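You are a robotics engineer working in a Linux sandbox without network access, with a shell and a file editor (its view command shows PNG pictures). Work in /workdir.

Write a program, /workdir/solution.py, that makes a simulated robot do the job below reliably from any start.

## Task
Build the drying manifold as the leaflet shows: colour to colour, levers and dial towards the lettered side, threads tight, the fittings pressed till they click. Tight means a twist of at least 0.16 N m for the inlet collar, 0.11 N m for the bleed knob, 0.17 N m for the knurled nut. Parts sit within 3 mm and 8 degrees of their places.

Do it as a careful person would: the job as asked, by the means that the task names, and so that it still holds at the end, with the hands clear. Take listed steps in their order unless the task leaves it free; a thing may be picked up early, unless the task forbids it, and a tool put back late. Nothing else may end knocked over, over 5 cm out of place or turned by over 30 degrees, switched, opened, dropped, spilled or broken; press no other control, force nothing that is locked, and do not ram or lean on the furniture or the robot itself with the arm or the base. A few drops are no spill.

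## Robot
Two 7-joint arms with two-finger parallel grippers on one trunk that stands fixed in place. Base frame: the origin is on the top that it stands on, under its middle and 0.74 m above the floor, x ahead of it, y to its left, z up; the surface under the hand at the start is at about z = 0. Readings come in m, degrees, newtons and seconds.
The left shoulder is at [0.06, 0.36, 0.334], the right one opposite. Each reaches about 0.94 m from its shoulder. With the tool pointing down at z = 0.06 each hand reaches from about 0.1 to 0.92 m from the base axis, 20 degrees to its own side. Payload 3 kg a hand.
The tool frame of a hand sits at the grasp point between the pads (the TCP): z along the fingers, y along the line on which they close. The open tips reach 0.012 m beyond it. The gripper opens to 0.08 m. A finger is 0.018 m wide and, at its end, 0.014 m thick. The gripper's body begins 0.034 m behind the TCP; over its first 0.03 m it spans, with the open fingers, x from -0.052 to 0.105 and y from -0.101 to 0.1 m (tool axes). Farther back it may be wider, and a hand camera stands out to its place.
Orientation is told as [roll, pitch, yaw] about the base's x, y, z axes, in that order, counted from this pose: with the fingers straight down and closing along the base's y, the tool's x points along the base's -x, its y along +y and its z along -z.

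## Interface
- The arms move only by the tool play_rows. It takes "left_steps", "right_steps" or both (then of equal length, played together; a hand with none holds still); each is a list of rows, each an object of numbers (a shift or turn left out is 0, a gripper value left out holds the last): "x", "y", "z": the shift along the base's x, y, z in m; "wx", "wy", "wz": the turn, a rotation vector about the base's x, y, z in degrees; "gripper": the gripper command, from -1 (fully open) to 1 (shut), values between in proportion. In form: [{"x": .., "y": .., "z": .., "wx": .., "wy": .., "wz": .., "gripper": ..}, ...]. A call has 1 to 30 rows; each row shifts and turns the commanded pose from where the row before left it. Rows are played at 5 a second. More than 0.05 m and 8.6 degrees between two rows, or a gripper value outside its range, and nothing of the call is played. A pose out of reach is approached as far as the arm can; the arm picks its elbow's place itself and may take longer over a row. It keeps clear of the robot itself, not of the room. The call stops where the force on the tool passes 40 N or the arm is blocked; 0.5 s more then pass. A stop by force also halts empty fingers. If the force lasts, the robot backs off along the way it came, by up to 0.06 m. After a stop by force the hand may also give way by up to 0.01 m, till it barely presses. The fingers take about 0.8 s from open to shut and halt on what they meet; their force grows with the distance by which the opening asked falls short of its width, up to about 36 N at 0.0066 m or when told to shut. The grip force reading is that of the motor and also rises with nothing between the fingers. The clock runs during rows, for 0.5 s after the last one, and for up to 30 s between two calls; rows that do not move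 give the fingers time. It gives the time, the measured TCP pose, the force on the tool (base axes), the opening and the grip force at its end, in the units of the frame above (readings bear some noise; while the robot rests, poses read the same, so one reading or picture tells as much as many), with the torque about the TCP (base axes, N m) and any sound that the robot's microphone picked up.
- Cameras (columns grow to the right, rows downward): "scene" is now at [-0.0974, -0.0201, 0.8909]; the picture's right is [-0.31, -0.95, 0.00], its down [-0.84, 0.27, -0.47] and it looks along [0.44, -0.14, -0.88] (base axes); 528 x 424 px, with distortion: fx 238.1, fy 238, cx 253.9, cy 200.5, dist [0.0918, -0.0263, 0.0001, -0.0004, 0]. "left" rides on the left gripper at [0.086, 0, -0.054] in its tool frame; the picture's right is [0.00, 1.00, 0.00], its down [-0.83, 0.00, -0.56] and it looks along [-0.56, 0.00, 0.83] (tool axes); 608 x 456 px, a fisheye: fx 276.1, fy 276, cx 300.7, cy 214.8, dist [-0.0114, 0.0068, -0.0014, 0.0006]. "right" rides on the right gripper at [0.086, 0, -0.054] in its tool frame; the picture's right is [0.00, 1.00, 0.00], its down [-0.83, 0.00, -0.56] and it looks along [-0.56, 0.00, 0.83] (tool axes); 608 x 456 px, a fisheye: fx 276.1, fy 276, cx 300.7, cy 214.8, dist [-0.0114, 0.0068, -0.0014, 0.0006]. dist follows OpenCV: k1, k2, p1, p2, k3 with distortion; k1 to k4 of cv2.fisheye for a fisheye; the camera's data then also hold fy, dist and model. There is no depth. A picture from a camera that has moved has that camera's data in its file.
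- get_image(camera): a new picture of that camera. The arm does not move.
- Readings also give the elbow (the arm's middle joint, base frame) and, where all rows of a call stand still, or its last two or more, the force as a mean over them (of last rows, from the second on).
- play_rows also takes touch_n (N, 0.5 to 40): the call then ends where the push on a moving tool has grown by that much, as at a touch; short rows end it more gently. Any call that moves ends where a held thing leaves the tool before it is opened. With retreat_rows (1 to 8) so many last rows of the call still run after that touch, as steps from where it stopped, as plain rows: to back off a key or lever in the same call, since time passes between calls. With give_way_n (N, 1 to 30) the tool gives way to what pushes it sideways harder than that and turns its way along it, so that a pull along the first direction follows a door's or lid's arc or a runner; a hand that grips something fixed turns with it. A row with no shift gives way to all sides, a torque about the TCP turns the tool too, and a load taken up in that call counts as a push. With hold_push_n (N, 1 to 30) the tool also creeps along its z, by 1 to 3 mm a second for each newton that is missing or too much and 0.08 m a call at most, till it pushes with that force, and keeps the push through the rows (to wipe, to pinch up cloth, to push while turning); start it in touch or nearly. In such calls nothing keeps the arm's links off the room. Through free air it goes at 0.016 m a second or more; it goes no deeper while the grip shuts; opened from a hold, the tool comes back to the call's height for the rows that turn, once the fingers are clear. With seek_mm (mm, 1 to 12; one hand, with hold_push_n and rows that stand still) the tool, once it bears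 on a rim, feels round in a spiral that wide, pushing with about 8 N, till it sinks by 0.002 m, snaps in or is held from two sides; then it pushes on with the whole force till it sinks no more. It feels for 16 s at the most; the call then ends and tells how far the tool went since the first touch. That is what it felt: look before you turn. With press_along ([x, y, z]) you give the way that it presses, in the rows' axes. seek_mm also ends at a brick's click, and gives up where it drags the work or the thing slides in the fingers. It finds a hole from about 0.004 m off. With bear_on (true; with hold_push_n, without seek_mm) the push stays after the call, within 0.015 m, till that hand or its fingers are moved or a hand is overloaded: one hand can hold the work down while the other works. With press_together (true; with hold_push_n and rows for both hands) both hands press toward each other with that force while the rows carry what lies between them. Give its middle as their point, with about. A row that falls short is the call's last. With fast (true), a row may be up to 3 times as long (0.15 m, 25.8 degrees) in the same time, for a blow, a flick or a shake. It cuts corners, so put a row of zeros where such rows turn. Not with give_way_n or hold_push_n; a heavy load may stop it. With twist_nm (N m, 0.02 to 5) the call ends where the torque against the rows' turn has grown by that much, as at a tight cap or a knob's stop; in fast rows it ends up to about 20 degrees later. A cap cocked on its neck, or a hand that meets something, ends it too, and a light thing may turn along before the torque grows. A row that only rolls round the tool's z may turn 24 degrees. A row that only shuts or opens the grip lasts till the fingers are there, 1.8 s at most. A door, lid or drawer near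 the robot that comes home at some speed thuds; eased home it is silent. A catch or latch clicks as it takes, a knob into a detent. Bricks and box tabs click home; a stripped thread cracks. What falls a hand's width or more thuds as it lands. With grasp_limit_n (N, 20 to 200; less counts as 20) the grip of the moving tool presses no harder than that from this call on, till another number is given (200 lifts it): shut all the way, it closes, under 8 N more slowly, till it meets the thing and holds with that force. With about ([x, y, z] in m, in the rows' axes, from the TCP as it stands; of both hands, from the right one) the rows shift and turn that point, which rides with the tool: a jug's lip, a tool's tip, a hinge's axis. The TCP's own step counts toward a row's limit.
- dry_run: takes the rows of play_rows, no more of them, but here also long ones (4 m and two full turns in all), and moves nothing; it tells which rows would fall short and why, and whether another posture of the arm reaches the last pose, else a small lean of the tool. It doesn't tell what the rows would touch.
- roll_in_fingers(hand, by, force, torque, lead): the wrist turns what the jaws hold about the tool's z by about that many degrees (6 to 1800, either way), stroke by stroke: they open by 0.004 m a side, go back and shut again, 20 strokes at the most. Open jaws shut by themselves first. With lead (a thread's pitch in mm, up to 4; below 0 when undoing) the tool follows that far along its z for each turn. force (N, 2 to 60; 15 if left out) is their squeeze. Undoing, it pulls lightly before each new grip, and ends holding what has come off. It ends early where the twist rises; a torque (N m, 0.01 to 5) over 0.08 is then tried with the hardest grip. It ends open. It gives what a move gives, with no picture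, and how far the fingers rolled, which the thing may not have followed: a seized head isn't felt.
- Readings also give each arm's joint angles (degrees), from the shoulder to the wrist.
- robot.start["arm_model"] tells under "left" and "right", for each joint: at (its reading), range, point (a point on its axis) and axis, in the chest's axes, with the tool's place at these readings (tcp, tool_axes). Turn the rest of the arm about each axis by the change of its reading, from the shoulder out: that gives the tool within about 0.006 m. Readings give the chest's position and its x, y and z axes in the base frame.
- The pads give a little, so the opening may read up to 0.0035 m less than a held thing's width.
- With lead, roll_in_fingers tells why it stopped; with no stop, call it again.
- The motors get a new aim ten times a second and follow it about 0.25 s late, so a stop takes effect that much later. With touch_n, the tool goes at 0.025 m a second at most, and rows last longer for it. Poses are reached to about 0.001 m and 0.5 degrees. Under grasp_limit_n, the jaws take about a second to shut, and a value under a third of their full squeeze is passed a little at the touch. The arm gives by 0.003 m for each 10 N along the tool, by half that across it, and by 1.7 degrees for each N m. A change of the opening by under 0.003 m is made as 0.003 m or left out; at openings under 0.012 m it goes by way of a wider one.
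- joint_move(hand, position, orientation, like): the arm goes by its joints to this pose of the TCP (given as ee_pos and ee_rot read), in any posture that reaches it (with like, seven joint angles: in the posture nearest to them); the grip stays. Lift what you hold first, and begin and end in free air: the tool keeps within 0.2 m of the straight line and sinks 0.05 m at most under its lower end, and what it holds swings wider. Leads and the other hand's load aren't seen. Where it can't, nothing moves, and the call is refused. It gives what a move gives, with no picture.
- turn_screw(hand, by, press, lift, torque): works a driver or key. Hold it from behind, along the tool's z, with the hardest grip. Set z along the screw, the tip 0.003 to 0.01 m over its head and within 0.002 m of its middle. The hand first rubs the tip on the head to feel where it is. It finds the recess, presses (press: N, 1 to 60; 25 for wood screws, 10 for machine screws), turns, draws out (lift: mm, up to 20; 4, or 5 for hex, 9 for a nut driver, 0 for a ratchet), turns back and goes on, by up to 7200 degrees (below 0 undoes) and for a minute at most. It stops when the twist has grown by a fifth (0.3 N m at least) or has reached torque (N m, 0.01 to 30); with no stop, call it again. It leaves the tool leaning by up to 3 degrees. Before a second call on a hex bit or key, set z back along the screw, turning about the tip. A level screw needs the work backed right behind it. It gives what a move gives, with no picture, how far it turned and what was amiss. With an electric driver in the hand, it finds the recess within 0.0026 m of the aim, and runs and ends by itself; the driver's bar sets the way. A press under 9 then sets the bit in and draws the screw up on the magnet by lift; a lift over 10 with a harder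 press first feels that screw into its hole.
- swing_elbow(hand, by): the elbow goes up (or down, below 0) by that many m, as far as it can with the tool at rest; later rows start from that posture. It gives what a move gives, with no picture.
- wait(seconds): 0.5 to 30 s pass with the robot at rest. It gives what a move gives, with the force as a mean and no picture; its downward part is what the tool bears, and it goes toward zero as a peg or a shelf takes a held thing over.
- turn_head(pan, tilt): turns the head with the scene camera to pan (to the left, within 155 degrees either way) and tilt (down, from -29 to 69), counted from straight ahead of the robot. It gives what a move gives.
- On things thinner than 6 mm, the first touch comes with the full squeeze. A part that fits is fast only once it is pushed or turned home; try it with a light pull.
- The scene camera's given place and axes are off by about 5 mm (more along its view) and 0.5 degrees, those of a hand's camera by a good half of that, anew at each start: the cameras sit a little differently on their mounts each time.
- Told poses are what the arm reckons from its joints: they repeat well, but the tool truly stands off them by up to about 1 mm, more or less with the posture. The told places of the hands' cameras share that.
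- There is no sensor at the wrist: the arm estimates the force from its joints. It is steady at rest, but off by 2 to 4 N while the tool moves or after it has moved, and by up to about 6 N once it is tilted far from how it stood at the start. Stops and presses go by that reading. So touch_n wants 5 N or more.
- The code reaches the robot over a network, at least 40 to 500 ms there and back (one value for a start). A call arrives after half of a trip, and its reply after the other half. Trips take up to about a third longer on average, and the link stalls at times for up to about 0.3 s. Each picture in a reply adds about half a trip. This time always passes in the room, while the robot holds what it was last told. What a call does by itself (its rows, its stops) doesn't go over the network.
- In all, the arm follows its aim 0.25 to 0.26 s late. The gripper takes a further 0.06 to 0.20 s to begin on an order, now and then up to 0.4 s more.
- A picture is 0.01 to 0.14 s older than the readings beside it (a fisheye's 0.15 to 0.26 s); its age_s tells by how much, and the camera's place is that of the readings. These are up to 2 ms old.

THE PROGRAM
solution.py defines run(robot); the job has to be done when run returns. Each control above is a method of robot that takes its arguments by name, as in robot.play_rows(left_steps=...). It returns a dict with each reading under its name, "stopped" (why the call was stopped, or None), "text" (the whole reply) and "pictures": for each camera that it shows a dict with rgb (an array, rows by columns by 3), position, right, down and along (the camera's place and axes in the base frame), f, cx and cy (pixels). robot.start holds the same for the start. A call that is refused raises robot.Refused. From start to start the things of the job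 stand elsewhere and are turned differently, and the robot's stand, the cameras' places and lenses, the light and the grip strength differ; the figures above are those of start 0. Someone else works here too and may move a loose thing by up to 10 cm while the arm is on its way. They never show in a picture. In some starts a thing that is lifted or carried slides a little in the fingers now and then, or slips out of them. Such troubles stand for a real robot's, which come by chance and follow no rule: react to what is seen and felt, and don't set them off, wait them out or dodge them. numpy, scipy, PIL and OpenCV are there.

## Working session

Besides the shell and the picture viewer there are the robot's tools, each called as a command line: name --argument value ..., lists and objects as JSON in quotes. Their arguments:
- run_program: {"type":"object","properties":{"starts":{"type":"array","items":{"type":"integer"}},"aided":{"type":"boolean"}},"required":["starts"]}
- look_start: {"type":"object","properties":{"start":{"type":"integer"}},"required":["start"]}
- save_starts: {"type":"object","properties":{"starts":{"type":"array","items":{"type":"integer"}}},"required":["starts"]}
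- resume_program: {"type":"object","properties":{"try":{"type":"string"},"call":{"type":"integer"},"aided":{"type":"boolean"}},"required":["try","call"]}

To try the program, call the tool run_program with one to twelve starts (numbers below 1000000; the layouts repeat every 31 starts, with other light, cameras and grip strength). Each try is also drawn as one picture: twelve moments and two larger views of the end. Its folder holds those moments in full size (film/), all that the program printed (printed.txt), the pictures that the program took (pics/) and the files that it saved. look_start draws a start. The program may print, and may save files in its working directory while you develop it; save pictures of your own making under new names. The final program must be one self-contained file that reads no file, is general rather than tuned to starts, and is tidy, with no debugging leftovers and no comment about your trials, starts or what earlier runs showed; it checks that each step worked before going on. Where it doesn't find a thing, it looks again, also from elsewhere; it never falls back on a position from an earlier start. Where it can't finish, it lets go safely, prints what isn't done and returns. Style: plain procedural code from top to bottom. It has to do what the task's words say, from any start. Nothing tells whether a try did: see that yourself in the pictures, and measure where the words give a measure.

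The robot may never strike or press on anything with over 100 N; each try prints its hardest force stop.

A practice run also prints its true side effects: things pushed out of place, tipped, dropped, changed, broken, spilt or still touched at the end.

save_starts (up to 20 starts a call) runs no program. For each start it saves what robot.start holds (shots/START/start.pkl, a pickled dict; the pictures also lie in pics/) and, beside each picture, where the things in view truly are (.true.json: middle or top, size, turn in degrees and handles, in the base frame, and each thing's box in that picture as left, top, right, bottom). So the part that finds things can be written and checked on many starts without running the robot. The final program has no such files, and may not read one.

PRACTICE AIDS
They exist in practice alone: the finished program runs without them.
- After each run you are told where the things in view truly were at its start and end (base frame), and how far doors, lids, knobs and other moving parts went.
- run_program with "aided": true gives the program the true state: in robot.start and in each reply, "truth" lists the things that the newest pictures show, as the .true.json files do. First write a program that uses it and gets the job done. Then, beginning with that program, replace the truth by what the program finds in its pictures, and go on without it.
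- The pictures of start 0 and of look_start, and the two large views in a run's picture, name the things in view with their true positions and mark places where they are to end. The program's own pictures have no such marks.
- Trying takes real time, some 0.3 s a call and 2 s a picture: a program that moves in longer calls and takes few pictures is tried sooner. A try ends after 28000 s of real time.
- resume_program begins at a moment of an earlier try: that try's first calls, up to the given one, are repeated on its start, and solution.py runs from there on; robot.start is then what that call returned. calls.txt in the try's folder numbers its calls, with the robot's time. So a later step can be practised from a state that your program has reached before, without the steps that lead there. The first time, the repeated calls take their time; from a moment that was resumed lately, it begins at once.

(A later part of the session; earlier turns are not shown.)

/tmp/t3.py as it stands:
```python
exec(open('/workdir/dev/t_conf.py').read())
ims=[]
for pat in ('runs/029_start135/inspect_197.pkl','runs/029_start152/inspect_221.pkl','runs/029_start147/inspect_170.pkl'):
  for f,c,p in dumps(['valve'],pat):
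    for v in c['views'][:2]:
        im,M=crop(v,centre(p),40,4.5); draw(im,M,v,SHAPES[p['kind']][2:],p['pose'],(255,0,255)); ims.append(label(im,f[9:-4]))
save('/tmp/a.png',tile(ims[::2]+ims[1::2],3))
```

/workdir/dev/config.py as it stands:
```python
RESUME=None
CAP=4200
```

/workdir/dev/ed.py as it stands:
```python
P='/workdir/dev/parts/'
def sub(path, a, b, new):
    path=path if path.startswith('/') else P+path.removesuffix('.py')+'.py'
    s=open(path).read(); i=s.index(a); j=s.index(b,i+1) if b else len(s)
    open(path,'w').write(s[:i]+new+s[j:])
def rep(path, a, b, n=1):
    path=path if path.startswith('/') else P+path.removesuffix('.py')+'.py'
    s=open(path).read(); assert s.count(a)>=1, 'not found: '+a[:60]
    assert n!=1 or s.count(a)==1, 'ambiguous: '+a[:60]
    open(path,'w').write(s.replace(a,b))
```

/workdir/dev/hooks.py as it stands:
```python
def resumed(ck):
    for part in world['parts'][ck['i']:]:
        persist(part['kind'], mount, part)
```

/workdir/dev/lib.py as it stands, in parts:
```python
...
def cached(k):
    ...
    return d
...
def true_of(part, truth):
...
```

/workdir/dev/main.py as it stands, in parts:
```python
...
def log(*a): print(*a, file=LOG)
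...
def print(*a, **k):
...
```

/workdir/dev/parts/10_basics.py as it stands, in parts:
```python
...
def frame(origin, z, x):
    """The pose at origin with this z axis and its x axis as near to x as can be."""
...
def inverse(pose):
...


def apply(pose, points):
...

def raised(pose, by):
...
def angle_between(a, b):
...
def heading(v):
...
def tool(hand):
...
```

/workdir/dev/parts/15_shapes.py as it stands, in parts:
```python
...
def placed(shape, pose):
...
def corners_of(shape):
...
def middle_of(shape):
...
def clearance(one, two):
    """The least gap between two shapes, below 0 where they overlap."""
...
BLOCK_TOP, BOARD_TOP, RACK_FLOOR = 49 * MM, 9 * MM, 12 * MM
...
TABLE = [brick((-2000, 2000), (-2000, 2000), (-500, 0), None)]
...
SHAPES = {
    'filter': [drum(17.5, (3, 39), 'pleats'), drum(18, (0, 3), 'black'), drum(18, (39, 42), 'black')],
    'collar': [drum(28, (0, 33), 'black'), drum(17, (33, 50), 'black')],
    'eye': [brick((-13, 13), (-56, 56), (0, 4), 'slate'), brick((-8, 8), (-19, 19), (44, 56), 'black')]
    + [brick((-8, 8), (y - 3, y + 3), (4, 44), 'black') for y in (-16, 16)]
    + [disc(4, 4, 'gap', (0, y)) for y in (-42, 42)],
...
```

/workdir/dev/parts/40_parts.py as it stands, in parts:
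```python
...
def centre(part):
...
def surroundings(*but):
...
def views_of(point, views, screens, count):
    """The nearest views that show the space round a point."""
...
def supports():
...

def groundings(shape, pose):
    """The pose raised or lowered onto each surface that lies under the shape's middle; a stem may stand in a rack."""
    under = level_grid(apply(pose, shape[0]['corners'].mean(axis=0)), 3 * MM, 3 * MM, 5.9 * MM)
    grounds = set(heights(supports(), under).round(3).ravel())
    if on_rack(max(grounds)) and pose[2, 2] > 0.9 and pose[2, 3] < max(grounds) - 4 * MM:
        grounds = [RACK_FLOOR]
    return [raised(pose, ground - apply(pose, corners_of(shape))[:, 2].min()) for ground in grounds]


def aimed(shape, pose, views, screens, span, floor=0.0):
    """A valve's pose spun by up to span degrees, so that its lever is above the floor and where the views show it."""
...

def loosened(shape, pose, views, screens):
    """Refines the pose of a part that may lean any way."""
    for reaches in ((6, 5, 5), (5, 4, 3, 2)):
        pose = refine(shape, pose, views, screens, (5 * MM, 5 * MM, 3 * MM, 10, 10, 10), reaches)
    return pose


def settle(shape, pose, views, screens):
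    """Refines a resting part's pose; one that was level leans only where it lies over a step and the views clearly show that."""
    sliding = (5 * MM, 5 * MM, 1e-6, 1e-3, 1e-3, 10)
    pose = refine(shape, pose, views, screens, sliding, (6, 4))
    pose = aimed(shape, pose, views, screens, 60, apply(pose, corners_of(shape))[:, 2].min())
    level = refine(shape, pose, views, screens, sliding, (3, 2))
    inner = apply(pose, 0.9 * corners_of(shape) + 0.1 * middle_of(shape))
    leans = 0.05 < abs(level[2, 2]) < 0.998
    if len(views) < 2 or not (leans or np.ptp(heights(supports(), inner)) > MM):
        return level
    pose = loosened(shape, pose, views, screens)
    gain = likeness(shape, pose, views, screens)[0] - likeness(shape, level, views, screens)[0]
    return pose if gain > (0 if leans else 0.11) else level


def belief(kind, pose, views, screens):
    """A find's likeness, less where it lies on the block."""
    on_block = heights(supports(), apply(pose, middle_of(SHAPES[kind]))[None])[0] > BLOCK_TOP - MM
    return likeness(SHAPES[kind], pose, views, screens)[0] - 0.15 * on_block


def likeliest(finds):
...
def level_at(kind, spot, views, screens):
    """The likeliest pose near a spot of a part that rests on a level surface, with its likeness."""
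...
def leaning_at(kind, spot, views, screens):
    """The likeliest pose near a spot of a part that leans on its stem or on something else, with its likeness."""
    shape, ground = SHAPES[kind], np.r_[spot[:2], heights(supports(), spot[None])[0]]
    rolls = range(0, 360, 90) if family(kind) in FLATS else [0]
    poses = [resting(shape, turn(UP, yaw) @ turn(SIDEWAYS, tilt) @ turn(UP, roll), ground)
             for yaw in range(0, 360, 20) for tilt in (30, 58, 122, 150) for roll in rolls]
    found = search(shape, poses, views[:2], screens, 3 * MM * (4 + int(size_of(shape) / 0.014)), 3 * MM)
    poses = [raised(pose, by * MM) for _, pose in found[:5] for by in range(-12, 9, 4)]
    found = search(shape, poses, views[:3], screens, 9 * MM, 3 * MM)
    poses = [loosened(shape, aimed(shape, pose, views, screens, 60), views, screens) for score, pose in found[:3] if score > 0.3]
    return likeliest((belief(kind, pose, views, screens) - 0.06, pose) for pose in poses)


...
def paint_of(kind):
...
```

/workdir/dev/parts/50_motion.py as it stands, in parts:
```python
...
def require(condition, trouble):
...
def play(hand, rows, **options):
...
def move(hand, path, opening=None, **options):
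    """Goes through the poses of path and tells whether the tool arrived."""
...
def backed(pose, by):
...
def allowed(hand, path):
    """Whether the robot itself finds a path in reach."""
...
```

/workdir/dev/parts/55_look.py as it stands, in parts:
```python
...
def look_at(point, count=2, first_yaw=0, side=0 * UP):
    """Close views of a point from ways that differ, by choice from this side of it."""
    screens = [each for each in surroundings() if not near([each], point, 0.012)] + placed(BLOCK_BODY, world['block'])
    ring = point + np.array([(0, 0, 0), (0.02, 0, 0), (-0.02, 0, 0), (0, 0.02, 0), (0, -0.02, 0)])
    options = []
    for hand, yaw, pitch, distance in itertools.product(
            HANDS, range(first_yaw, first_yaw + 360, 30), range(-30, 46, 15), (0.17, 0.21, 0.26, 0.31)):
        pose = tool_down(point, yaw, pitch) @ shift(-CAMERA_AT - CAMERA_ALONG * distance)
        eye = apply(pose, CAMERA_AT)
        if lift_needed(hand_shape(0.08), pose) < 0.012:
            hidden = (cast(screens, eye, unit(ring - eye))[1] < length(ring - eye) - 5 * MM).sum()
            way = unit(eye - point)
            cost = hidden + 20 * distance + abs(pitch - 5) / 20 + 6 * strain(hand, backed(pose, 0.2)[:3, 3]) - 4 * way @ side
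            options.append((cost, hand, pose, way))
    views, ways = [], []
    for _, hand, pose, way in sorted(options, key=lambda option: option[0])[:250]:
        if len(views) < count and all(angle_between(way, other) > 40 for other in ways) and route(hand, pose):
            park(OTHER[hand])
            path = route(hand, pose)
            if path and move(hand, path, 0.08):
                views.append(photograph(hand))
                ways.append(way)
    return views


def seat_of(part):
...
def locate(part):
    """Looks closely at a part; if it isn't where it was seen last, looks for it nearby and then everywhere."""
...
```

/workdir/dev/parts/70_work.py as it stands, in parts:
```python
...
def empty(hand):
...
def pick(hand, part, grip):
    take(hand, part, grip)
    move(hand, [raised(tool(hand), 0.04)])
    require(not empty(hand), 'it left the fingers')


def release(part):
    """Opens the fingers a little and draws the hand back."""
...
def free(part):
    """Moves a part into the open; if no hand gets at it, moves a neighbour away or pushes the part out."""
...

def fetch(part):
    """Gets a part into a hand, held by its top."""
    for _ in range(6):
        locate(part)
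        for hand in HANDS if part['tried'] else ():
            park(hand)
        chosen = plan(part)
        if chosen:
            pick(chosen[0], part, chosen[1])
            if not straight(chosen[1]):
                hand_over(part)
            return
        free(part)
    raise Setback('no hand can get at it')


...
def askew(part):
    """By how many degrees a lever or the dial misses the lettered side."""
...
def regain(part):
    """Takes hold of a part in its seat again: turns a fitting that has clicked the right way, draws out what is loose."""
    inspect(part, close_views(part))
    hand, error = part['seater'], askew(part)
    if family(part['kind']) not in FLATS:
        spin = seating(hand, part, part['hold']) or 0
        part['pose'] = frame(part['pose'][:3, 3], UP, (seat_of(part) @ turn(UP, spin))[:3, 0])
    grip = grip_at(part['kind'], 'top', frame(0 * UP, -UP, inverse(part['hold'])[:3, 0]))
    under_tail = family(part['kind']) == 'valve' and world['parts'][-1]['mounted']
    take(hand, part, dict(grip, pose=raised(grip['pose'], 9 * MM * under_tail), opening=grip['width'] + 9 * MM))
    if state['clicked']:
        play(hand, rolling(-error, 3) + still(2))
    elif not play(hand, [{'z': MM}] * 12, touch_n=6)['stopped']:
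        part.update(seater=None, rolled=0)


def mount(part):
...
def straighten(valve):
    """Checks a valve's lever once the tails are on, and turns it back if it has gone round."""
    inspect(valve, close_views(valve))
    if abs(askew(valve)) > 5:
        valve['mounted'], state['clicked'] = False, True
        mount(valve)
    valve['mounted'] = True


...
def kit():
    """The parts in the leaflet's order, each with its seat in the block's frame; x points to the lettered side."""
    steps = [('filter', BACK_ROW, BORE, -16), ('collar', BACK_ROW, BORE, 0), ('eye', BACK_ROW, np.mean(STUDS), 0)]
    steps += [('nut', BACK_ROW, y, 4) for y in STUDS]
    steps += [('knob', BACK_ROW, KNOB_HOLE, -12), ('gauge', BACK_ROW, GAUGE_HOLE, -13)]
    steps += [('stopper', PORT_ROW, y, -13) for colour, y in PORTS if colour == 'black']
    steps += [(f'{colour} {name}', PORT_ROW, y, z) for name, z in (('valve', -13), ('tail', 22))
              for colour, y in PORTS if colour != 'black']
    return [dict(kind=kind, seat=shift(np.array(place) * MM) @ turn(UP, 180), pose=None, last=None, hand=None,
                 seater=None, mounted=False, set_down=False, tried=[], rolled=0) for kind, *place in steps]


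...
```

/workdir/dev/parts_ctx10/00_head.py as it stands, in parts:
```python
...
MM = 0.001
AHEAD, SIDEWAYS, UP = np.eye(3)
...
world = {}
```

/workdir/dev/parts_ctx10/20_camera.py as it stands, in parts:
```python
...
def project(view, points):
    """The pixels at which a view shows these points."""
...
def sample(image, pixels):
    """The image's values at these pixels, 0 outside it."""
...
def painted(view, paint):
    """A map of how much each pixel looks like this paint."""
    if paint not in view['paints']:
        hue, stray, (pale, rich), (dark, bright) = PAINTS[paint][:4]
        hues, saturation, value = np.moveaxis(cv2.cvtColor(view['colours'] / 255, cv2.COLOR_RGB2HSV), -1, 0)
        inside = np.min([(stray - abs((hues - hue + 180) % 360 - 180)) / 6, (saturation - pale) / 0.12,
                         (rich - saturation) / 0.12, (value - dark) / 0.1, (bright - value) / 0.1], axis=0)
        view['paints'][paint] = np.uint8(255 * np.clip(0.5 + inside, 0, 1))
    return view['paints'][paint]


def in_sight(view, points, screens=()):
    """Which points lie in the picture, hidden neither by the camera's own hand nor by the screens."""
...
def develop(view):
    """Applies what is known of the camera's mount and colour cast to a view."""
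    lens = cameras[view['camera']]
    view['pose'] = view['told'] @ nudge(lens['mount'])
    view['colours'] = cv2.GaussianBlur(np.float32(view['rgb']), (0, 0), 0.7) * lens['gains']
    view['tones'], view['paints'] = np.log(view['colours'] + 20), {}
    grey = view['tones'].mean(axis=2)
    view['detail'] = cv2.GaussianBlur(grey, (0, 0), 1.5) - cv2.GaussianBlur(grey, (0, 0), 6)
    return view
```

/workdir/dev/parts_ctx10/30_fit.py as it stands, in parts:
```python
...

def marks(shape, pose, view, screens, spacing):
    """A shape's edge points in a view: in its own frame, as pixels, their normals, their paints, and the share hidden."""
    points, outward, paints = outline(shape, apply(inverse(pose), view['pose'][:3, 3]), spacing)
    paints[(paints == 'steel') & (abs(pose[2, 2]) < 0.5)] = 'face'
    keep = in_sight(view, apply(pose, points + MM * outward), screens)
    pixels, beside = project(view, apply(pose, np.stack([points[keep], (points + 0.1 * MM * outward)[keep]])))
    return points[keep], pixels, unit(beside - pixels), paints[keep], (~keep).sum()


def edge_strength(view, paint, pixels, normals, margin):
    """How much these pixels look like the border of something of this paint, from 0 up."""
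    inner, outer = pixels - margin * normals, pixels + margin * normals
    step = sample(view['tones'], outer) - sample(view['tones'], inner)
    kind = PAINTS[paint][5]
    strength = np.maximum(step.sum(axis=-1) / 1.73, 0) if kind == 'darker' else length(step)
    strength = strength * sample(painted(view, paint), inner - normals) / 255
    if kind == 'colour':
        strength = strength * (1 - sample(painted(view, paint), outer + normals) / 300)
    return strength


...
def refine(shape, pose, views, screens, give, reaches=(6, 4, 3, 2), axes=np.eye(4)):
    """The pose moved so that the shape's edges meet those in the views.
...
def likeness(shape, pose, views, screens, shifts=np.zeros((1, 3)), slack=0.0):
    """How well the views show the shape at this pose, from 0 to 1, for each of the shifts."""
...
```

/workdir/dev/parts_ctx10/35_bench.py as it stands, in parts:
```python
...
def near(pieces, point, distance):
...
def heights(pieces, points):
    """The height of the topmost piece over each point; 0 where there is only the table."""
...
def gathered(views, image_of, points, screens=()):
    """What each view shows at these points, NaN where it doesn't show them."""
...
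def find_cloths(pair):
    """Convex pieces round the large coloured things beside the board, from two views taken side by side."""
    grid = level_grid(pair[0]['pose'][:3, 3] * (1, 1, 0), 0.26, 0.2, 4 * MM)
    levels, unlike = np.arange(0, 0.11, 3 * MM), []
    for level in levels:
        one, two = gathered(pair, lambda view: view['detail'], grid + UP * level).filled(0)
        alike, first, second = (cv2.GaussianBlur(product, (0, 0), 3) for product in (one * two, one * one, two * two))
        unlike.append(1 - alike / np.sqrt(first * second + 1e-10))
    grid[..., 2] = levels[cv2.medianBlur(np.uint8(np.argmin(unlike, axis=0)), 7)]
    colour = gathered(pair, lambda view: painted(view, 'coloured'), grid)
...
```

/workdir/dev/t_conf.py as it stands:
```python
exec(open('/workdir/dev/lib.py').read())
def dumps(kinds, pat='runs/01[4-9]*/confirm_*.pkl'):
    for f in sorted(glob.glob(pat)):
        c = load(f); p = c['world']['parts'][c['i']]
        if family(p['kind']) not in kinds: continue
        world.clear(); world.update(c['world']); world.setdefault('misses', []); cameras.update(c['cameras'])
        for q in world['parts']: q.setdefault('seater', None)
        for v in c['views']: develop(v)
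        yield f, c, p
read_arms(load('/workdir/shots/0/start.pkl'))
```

View /tmp/a.png

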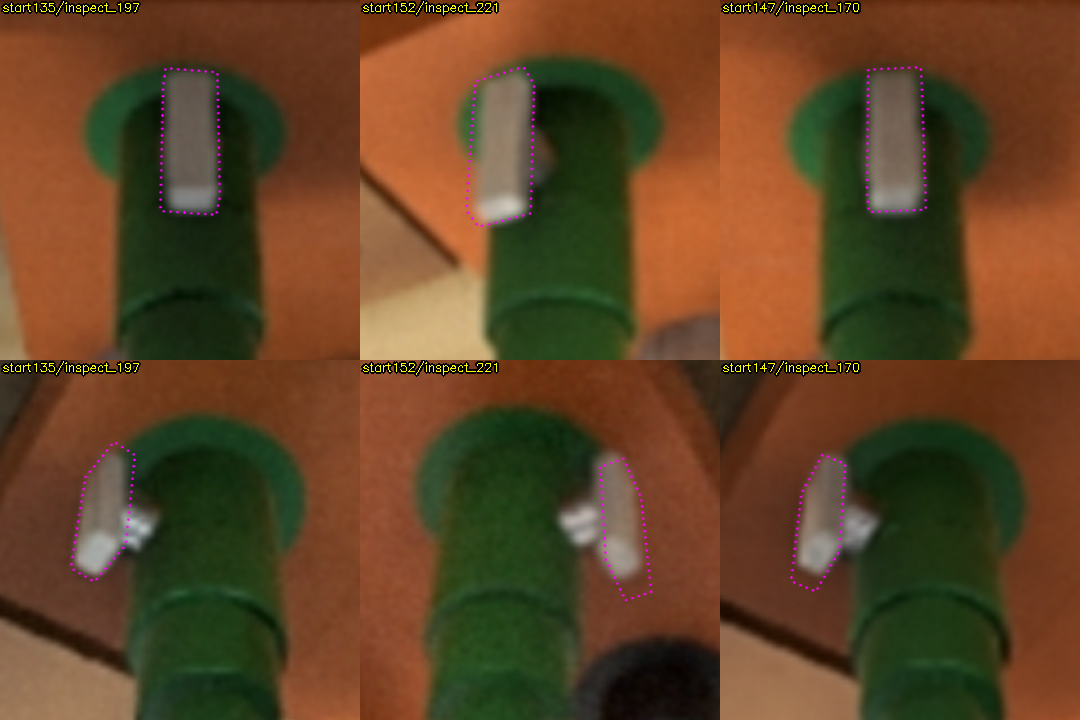

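```bash
cd /workdir && export OMP_NUM_THREADS=1 OPENBLAS_NUM_THREADS=1 && sed -i "s/\[2:\],p\['pose'\],(255,0,255));/,p['pose'],(255,0,255)); draw(im,M,v,BLOCK_FACE[1:],world['block'],(0,255,255));/" /tmp/t3.py && python /tmp/t3.py
```

```text
(no output)
```

View /tmp/a.png

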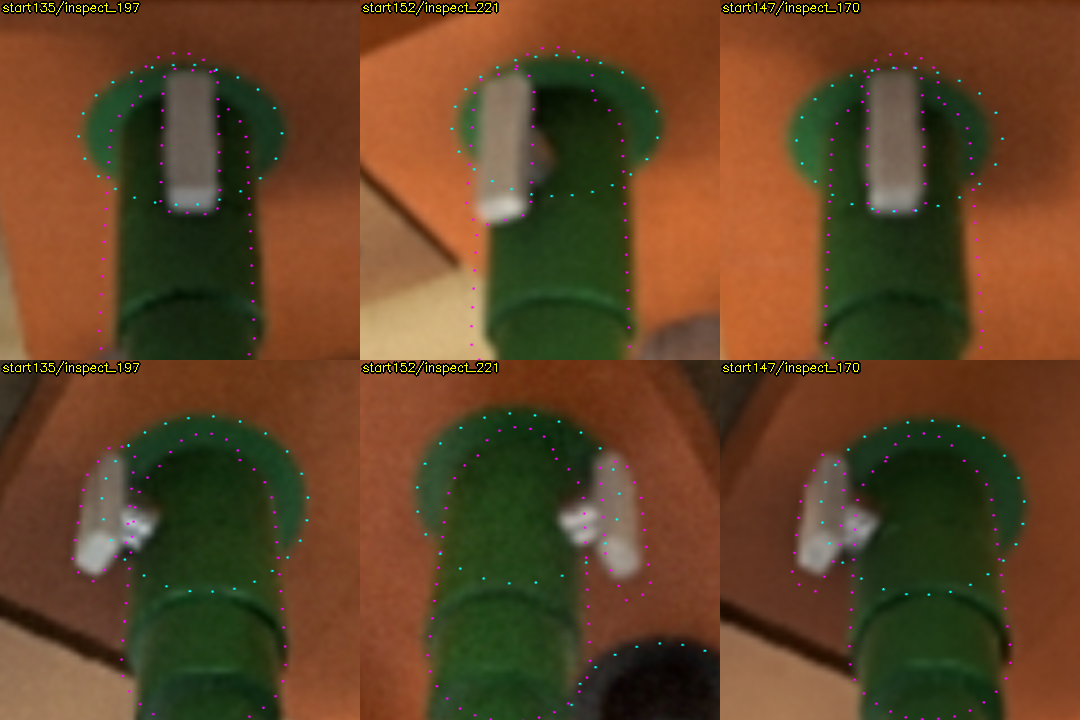

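```bash
cd /workdir && export OMP_NUM_THREADS=1 OPENBLAS_NUM_THREADS=1 && cat > /tmp/t4.py <<'E'
exec(open('/workdir/dev/t_conf.py').read())
from multiprocessing import Pool
def insp(part, views, give, twice=False):
    shape = SHAPES[part['kind']]
    screens = near(surroundings(part), seat_of(part)[:3, 3], 0.12)
    pose = aimed(shape, frame(seat_of(part)[:3, 3], UP, part['pose'][:3, 0]), views, screens, 30)
    if twice:
        pose = refine(shape[:1], pose, views, screens+placed(shape[2:],pose), (give * MM, give * MM, 1e-6, 0.01, 0.01, 0.01), (5, 4, 3, 2))
        return refine(shape, pose, views, screens, (0.1 * MM, 0.1 * MM, 1 * MM, 0.01, 0.01, 12), (5, 4, 3, 2))
    return refine(shape, pose, views, screens, (give * MM, give * MM, 1 * MM, 0.01, 0.01, 12), (5, 4, 3, 2))
def one(pat):
  out=[]
  for f,c,p in dumps(['valve'],pat):
    t=true_of(p,c['truth'])
    if t is None or len(c['views'])<2: continue
    off=lambda v: abs(heading(apply(inverse(seat_of(p)),v['pose'][:3,3])))
    v=min(c['views'],key=off)
    out.append([off(v)]+[(heading(insp(p,[v],*g)[:3,0])-(t['yaw']+270)+180)%360-180 for g in ((0.3,),(1,),(2,),(1,True),(2,True))])
  return out
R=np.array(sum(Pool(2).map(one,[g+'/inspect_*.pkl' for g in sorted(glob.glob('runs/029*')+glob.glob('runs/03[67]*'))],1),[]))
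print(np.percentile(R[:,0],[10,50,90,100]))
for m in (R[:,0]<25,R[:,0]>=25):
    r=R[m,1:]; print(len(r),r.mean(0),r.std(0),abs(r).max(0),(abs(r)>3).sum(0))
E
time python /tmp/t4.py
```

```text
[ 0.12  0.82 28.39 30.27]
82 [-0.51 -1.01 -1.19 -0.97 -1.59] [1.37 1.91 2.09 2.38 3.13] [5.08 6.41 6.43 7.05 8.76] [ 6 15 17 17 28]
11 [-2.19 -1.49 -1.82 -2.05 -2.66] [3.78 4.57 4.57 4.61 5.48] [ 8.91  9.06  9.17  9.1  10.3 ] [4 5 6 7 8]
real	0m20.044s
user	0m36.772s
sys	0m0.803s
```

```bash
cd /workdir && export OMP_NUM_THREADS=1 OPENBLAS_NUM_THREADS=1 && cat > /tmp/e1.py <<'E'
exec(open('/workdir/dev/ed.py').read())
rep('20_camera',"cv2.cvtColor(view['colours'] / 255, cv2.COLOR_RGB2HSV)","cv2.cvtColor((np.exp(view['tones']) - 20) / 255, cv2.COLOR_RGB2HSV)")
sub('20_camera',"    view['colours'] = cv2","    return view","""    colours = cv2.GaussianBlur(np.float32(view['rgb']), (0, 0), 0.7) * lens['gains']
    view['tones'], view['paints'] = np.log(colours + 20), {}
""")
rep('35_bench',"gathered(pair, lambda view: view['detail'], grid + UP * level)","gathered(pair, details, grid + UP * level)")
rep('40_parts',"""    return likeliest((belief(kind, pose, views, screens) - 0.06, pose) for pose in poses)
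""","""    margin = 0.13 if paint_of(kind) == 'steel' else 0.06
    return likeliest((belief(kind, pose, views, screens) - margin, pose) for pose in poses if not sunk(shape, pose))
""")
rep('40_parts',"def loosened(",'''def inner_points(shape, pose):
    return apply(pose, 0.9 * corners_of(shape) + 0.1 * middle_of(shape))


def sunk(shape, pose):
    """Whether a shape at this pose would lie deep in what it rests on."""
    depths = heights(supports(), inner_points(shape, pose)) - inner_points(shape, pose)[:, 2]
    return ((depths > 3 * MM) & (depths < 8 * MM)).mean() > 0.03


def loosened(''')
rep('40_parts',"""    inner = apply(pose, 0.9 * corners_of(shape) + 0.1 * middle_of(shape))
""","")
rep('40_parts',"np.ptp(heights(supports(), inner)) > MM","np.ptp(heights(supports(), inner_points(shape, pose))) > MM")
E
python /tmp/e1.py; sed -n '/^def gathered/,$p' dev/parts/35_bench.py; grep -n gathered dev/parts/*.py
```

```text
def gathered(views, image_of, points, screens=()):
    """What each view shows at these points, NaN where it doesn't show them."""
    flat = points.reshape(-1, 3)
    layers = []
    for view in views:
        values = np.float32(sample(image_of(view), project(view, points)))
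        values[~in_sight(view, flat, screens).reshape(points.shape[:-1])] = np.nan
        layers.append(values)
    return np.ma.masked_invalid(layers)


def find_cloths(pair):
    """Convex pieces round the large coloured things beside the board, from two views taken side by side."""
    grid = level_grid(pair[0]['pose'][:3, 3] * (1, 1, 0), 0.26, 0.2, 4 * MM)
    levels, unlike = np.arange(0, 0.11, 3 * MM), []
    for level in levels:
        one, two = gathered(pair, details, grid + UP * level).filled(0)
        alike, first, second = (cv2.GaussianBlur(product, (0, 0), 3) for product in (one * two, one * one, two * two))
        unlike.append(1 - alike / np.sqrt(first * second + 1e-10))
    grid[..., 2] = levels[cv2.medianBlur(np.uint8(np.argmin(unlike, axis=0)), 7)]
    colour = gathered(pair, lambda view: painted(view, 'coloured'), grid)
    rich = (colour.filled(0).min(axis=0) > 128) & (heights(fixtures(), grid) == 0)
    count, labels = cv2.connectedComponents(cv2.morphologyEx(np.uint8(rich), cv2.MORPH_OPEN, np.ones((9, 9))))
    grid[..., 2] *= cv2.erode(np.uint8(~colour.mask.any(axis=0)), np.ones((11, 11)))
    tops = [grid[labels == label] + UP * MM for label in range(1, count)]
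    return [piece(np.vstack([top, top * (1, 1, 0)]) / MM, None) for top in tops]
dev/parts/35_bench.py:77:def gathered(views, image_of, points, screens=()):
dev/parts/35_bench.py:93:        one, two = gathered(pair, details, grid + UP * level).filled(0)
dev/parts/35_bench.py:97:    colour = gathered(pair, lambda view: painted(view, 'coloured'), grid)
```

```bash
cd /workdir && export OMP_NUM_THREADS=1 OPENBLAS_NUM_THREADS=1 && cat > /tmp/e1.py <<'E'
exec(open('/workdir/dev/ed.py').read())
sub('40_parts','def inner_points(','def loosened(','')
rep('40_parts',"np.ptp(heights(supports(), inner_points(shape, pose))) > MM","np.ptp(heights(supports(), inner)) > MM")
rep('40_parts',"    leans = 0.05 <","    inner = apply(pose, 0.9 * corners_of(shape) + 0.1 * middle_of(shape))\n    leans = 0.05 <")
rep('40_parts',"""    return likeliest((belief(kind, pose, views, screens) - margin, pose) for pose in poses if not sunk(shape, pose))
""","""    return likeliest((belief(kind, pose, views, screens) - margin, pose) for pose in poses
                     if clearance(placed(shape, pose), supports() + TABLE) > -4 * MM)
""")
sub('35_bench','def gathered(','def find_cloths','''def gathered(views, images, points):
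    """What each view's image shows at these points, masked where the view doesn't show them."""
    hidden = [~in_sight(view, points.reshape(-1, 3)).reshape(points.shape[:-1]) for view in views]
    return np.ma.array([np.float32(sample(image, project(view, points))) for view, image in zip(views, images)], mask=hidden)


''')
rep('35_bench',"""    levels, unlike = np""","""    greys = [view['tones'].mean(axis=2) for view in pair]
    details = [cv2.GaussianBlur(grey, (0, 0), 1.5) - cv2.GaussianBlur(grey, (0, 0), 6) for grey in greys]
    levels, unlike = np""")
rep('35_bench',"gathered(pair, lambda view: painted(view, 'coloured'), grid)","gathered(pair, [painted(view, 'coloured') for view in pair], grid)")
# strays
rep('40_parts',"""    on_block = heights(supports(), apply(pose, middle_of(SHAPES[kind]))[None])[0] > BLOCK_TOP - MM
    return likeness(SHAPES[kind], pose, views, screens)[0] - 0.15 * on_block
""","""    return likeness(SHAPES[kind], pose, views, screens)[0] - 0.15 * over_block(apply(pose, middle_of(SHAPES[kind])))
""")
rep('40_parts',"def groundings(",'''def over_block(point):
    return heights(supports(), point[None])[0] > BLOCK_TOP - MM


def groundings(''')
rep('70_work','''def fetch(part):
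    """Gets a part into a hand, held by its top."""
''','''def tidy(part):
    """Looks for the other parts that have slipped from the fingers, and takes away those that lie on the block."""
    for other in world['parts']:
        if other is not part and other['tried'] and not other['seater']:
            if other['pose'] is None or over_block(centre(other)):
                locate(other)
                if over_block(centre(other)):
                    free(other)


def fetch(part):
    """Gets a part into a hand, held by its top."""
    tidy(part)
''')
rep('70_work',"""    elif not play(hand, [{'z': MM}] * 12, touch_n=6)['stopped']:
        part.update(seater=None, rolled=0)
""","""    elif not play(hand, [{'z': MM}] * 12, touch_n=6)['stopped']:
        part.update(seater=None, rolled=0, drawn=part['drawn'] + 1)
        require(part['drawn'] % 2, 'it may sit askew in the fingers')
""")
rep('70_work',"tried=[], rolled=0)","tried=[], rolled=0, drawn=0)")
rep('70_work',"if abs(askew(valve)) > 5:","if abs(askew(valve)) > 4.5:")
E
python /tmp/e1.py; cat > /tmp/t2.py <<'E'
exec(open('/workdir/dev/t_conf.py').read())
for pat,kind in (('036_start184/confirm_0[56][38]','knob'),('037_start213/confirm_0[16][93]','knob'),('036_start183/confirm_[12]1[01]','valve')):
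    for f,c,p in dumps([kind],f'runs/{pat}.pkl'):
        t=true_of(p,c['truth'])
        spot=np.array(t['centre'])+(0.004,-0.003,0); p['pose']=None
        screens=near(surroundings(p),spot,0.09); out=''
        for fn in (level_at,leaning_at):
            t0=time.time(); s,pose=fn(p['kind'],spot,c['views'],screens)
            out+=f" | {s:.2f} "+('' if pose is None else f"err {(apply(pose,middle_of(SHAPES[p['kind']]))-t['centre'])*1000} tilt {angle_between(pose[:3,2],UP):.0f}")+f" {time.time()-t0:.1f}s"
        print(f[-20:],'tt',t['tilt'],out)
d=cached(6); vs=[v for v in d['views'] if v['camera']=='left'][:2]; world['cloths']=[]
print([ (c['corners'].min(0),c['corners'].max(0)) for c in find_cloths(vs)])
E
python /tmp/t2.py
```

```text
t184/confirm_058.pkl tt 50  | 0.33 err [-4.65 -4.63  2.02] tilt 0 0.4s | 0.56 err [ 0.29  0.15 -1.59] tilt 47 0.8s
t184/confirm_063.pkl tt 50  | 0.33 err [-8.18 -3.89  2.02] tilt 0 0.3s | 0.63 err [ 0.34  0.   -0.85] tilt 49 0.8s
t213/confirm_019.pkl tt 90  | 0.41 err [ 0.82 -1.   -0.08] tilt 90 0.4s | 0.00  0.8s
t213/confirm_063.pkl tt 90  | 0.45 err [ 0.4  -0.39 -0.08] tilt 90 0.3s | 0.00  0.8s
t183/confirm_110.pkl tt 123  | 0.42 err [ 5.71 14.77 -8.59] tilt 63 0.7s | 0.59 err [ 0.19  1.37 -2.99] tilt 123 2.0s
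t183/confirm_211.pkl tt 123  | 0.53 err [ -4.61  -2.33 -10.77] tilt 90 0.7s | 0.62 err [-0.3   0.25 -1.4 ] tilt 126 2.0s
[(array([0.34, 0.12, 0.  ]), array([0.4 , 0.2 , 0.07]))]
```

```bash
cd /workdir && export OMP_NUM_THREADS=1 OPENBLAS_NUM_THREADS=1 && cat > /tmp/e1.py <<'E'
exec(open('/workdir/dev/ed.py').read())
rep('70_work',"""    move(hand, [raised(tool(hand), 0.04)])
    require(not empty(hand), 'it left the fingers')


def release""","""    lifted = raised(tool(hand), 0.04)
    move(hand, [lifted if allowed(hand, [lifted]) else backed(tool(hand), 0.05)])
    require(not empty(hand), 'it left the fingers')


def release""")
E
python /tmp/e1.py; sed -n '1,53p' dev/parts/35_bench.py; cat > /tmp/t2.py <<'E'
exec(open('/workdir/dev/t_conf.py').read())
src=open('/workdir/dev/parts/30_fit.py').read(); src=src[src.index('def marks('):src.index('def edge_strength')]
new=src.replace("(paints == 'steel') &","np.isin(paints, ('steel', 'white')) &")
for f,c,p in dumps(['knob'],'runs/0[23]*/confirm_*.pkl'):
    t=true_of(p,c['truth'])
    if t is None or not 30<t['tilt']<150 or not views_of(np.array(t['centre']),c['views'],[],2): continue
    spot=np.array(t['centre'])+(0.004,-0.003,0); p['pose']=None
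    screens=near(surroundings(p),spot,0.09); out=''
    for code in (src,new):
        exec(code); s,pose=level_at(p['kind'],spot,c['views'],screens)
        out+=f" | {s:.2f} "+('' if pose is None else f"err {(apply(pose,middle_of(SHAPES[p['kind']]))-t['centre'])*1000} tilt {angle_between(pose[:3,2],UP):.0f}")
    print(f[5:-4],'tt',t['tilt'],out)
E
python /tmp/t2.py
```

```text
# ---------------------------------------------------------------- the block, the board and what stands round them

def level_grid(middle, half_x, half_y, cell):
    xs, ys = np.arange(-half_x, half_x, cell), np.arange(-half_y, half_y, cell)
    return middle + np.stack(np.broadcast_arrays(xs[:, None], ys[None], 0), axis=-1)


def balance_on_wood(views, block):
    beside = [(x, y, BOARD_TOP - BLOCK_TOP) for x in (-0.11, -0.095, 0.095, 0.11) for y in np.arange(-0.3, 0.3, 0.01)]
    balance(views, apply(block, beside), (170, 144, 104))


def sight_kit(view):
    """The rough poses of the block and the board in the head's picture, or None."""
    table = level_grid(np.array([0.42, 0, BLOCK_TOP]), 0.3, 0.65, 4 * MM)
    balance([view], table[::5, ::5].reshape(-1, 3), (135, 135, 128))
    orange = cv2.GaussianBlur(np.float32(sample(painted(view, 'orange'), project(view, table))), (0, 0), 14)
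    middle = table.reshape(-1, 3)[orange.argmax()]
    score, block = search(BLOCK_FACE, [shift(middle) @ turn(UP, yaw) for yaw in range(0, 360, 4)],
                          [view], [], 0.06, 5 * MM)[0]
    if score < 0.35:
        return None
    block = refine(BLOCK_FACE, block, [view], [], (0.01, 0.01, 1e-6, 1e-3, 1e-3, 4), (3, 2, 2))
    balance_on_wood([view], block)
    beneath = [shift([block[0, 3], block[1, 3], BOARD_TOP]) @ turn(UP, yaw) @ shift(-0.03 * AHEAD) for yaw in range(-40, 41, 2)]
    board = search(BOARD, beneath, [view], placed(BLOCK_BODY, block), 0.06, 5 * MM)[0][1]
    return block, refine(BOARD, board, [view], placed(BLOCK_BODY, block), (0.01, 0.01, 1e-6, 1e-3, 1e-3, 2), (3, 2, 2))


def calibrate(hand, views, block):
    """Finds the hand camera's colour cast and true mount from its views of the block; gives the block's pose."""
    balance_on_wood(views, block)
    block = search(BLOCK_FACE, [block @ turn(UP, yaw) for yaw in (-3, -1.5, 0, 1.5, 3)], views, [], 0.024, 3 * MM)[0][1]
    give, drift = np.array([5 * MM] * 3 + [0.6] * 3 + [0.01, 0.01, 0.7 * MM, 0.1, 0.1, 3, 1]), np.zeros(13)

    def mounted(unknowns):
        return [dict(view, pose=view['told'] @ nudge(unknowns)) for view in views]

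    def residual(unknowns):
        return np.concatenate([misfit(view, block @ nudge(unknowns[6:]), each) + unknowns[12] * each[3]
                               for view, each in zip(mounted(unknowns), found)])

    for reach in (9, 7, 5, 3, 2.5, 2.5):
        found = [edges(BLOCK_FACE, block @ nudge(drift[6:]), view, [], reach) for view in mounted(drift)]
        drift = drift + solve(lambda step: residual(drift + step), give, drift)
    cameras[hand]['mount'] = drift[:6]
    for view in views:
        develop(view)
    return block @ nudge(drift[6:])


036_start184/confirm_058 tt 50  | 0.33 err [-4.65 -4.63  2.02] tilt 0 | 0.33 err [-4.65 -4.63  2.02] tilt 0
036_start184/confirm_063 tt 50  | 0.33 err [-8.18 -3.89  2.02] tilt 0 | 0.33 err [-8.18 -3.89  2.02] tilt 0
036_start184/confirm_147 tt 50  | 0.26 err [-12.98  15.     1.92] tilt 90 | 0.30 err [-3.46  7.16  1.92] tilt 90
037_start213/confirm_019 tt 90  | 0.41 err [ 0.82 -1.   -0.08] tilt 90 | 0.59 err [-0.   -0.68 -0.08] tilt 90
037_start213/confirm_063 tt 90  | 0.45 err [ 0.4  -0.39 -0.08] tilt 90 | 0.62 err [-0.19 -0.19 -0.08] tilt 90
```

```bash
cd /workdir && grep -n "paints == 'steel'" dev/parts/30_fit.py && cat dev/build.sh && wc -l dev/parts/*.py
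```

```text
51:    paints[(paints == 'steel') & (abs(pose[2, 2]) < 0.5)] = 'face'
#!/bin/bash
# usage: build.sh [dev main]   (no argument: the final program)
cd /workdir
if [ -z "$1" ]; then cat dev/parts/*.py > solution.py; else cat dev/parts/*.py dev/$1 > solution.py; fi
python -c "import ast;ast.parse(open('/workdir/solution.py').read())" && wc -l solution.py
   22 dev/parts/00_head.py
  156 dev/parts/10_basics.py
  126 dev/parts/15_shapes.py
   95 dev/parts/20_camera.py
  132 dev/parts/30_fit.py
   99 dev/parts/35_bench.py
  209 dev/parts/40_parts.py
  190 dev/parts/50_motion.py
  152 dev/parts/55_look.py
  328 dev/parts/60_plan.py
  436 dev/parts/70_work.py
 1945 total
```

```bash
cd /workdir && export OMP_NUM_THREADS=1 OPENBLAS_NUM_THREADS=1 && sed -n 35,65p dev/parts/30_fit.py && sed -i "s/paints\[(paints == 'steel') & /paints[np.isin(paints, ('steel', 'white')) \& /" dev/parts/30_fit.py && sed -n 51p dev/parts/30_fit.py && dev/build.sh && timeout 300 python dev/t_plan.py 27 | tail -30; free -m
```

```text
    slopes = np.stack([(residual(step * 1e-3) - first) / 1e-3 for step in np.diag(give)], axis=1)
    step = np.zeros(len(give))
    for scale in (4, 2, 1, 0.7, 0.7, 0.7):
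        weighted = slopes.T / (1 + ((first + slopes @ step) / scale) ** 2)
        step = -np.linalg.solve(weighted @ slopes + 4 * np.eye(len(give)), weighted @ first + 4 * drift / give)
    return step * give


def nudge(step):
    """The pose change for three shifts (m) and three turns (degrees)."""
    return shift(step[:3]) @ turn(step[3:6], length(step[3:6]))


def marks(shape, pose, view, screens, spacing):
    """A shape's edge points in a view: in its own frame, as pixels, their normals, their paints, and the share hidden."""
    points, outward, paints = outline(shape, apply(inverse(pose), view['pose'][:3, 3]), spacing)
    paints[(paints == 'steel') & (abs(pose[2, 2]) < 0.5)] = 'face'
    keep = in_sight(view, apply(pose, points + MM * outward), screens)
    pixels, beside = project(view, apply(pose, np.stack([points[keep], (points + 0.1 * MM * outward)[keep]])))
    return points[keep], pixels, unit(beside - pixels), paints[keep], (~keep).sum()


def edge_strength(view, paint, pixels, normals, margin):
    """How much these pixels look like the border of something of this paint, from 0 up."""
    inner, outer = pixels - margin * normals, pixels + margin * normals
    step = sample(view['tones'], outer) - sample(view['tones'], inner)
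    kind = PAINTS[paint][5]
    strength = np.maximum(step.sum(axis=-1) / 1.73, 0) if kind == 'darker' else length(step)
    strength = strength * sample(painted(view, paint), inner - normals) / 255
    if kind == 'colour':
        strength = strength * (1 - sample(painted(view, paint), outer + normals) / 300)
    paints[np.isin(paints, ('steel', 'white')) & (abs(pose[2, 2]) < 0.5)] = 'face'
1945 solution.py
27: [sto ra10] [sto la9] [redtai ra7] [yeltai ra8] | [eye rf3] [nut lt1] [kno ra7] [gau rf2] [yelval la3] [gretai rt1] 49s
               total        used        free      shared  buff/cache   available
Mem:            3984         374        1420          13        2443        3609
Swap:              0           0           0
```

```bash
cd /workdir && grep -n -i "truth\|open(\|pickle\|import " solution.py; grep -n "def run" -A45 solution.py | head -80; cp -r dev/parts dev/parts_ctx11; cp solution.py dev/solution_v1.py
```

```text
2:import heapq
3:import itertools
5:import cv2
6:import numpy as np
7:from scipy.spatial import ConvexHull
8:from scipy.spatial.transform import Rotation
1931:def run(robot):
1932-    state.update(robot=robot, reading=robot.start, clicked=False)
1933-    read_arms(robot.start)
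1934-    world.update(parts=kit(), cloths=[])
1935-    if persist('survey', survey):
1936-        for part in world['parts']:
1937-            if not persist(part['kind'], prepare, part):
1938-                persist('letting go', recover)
1939-        if all(persist(part['kind'], mount, part) for part in world['parts']):
1940-            for part in world['parts']:
1941-                if family(part['kind']) == 'valve':
1942-                    persist(part['kind'], straighten, part)
1943-    persist('letting go', recover)
1944-    missing = [part['kind'] for part in world['parts'] if not part['mounted']]
1945-    print('Not done: ' + ', '.join(missing) if missing else 'The manifold is built.')
```

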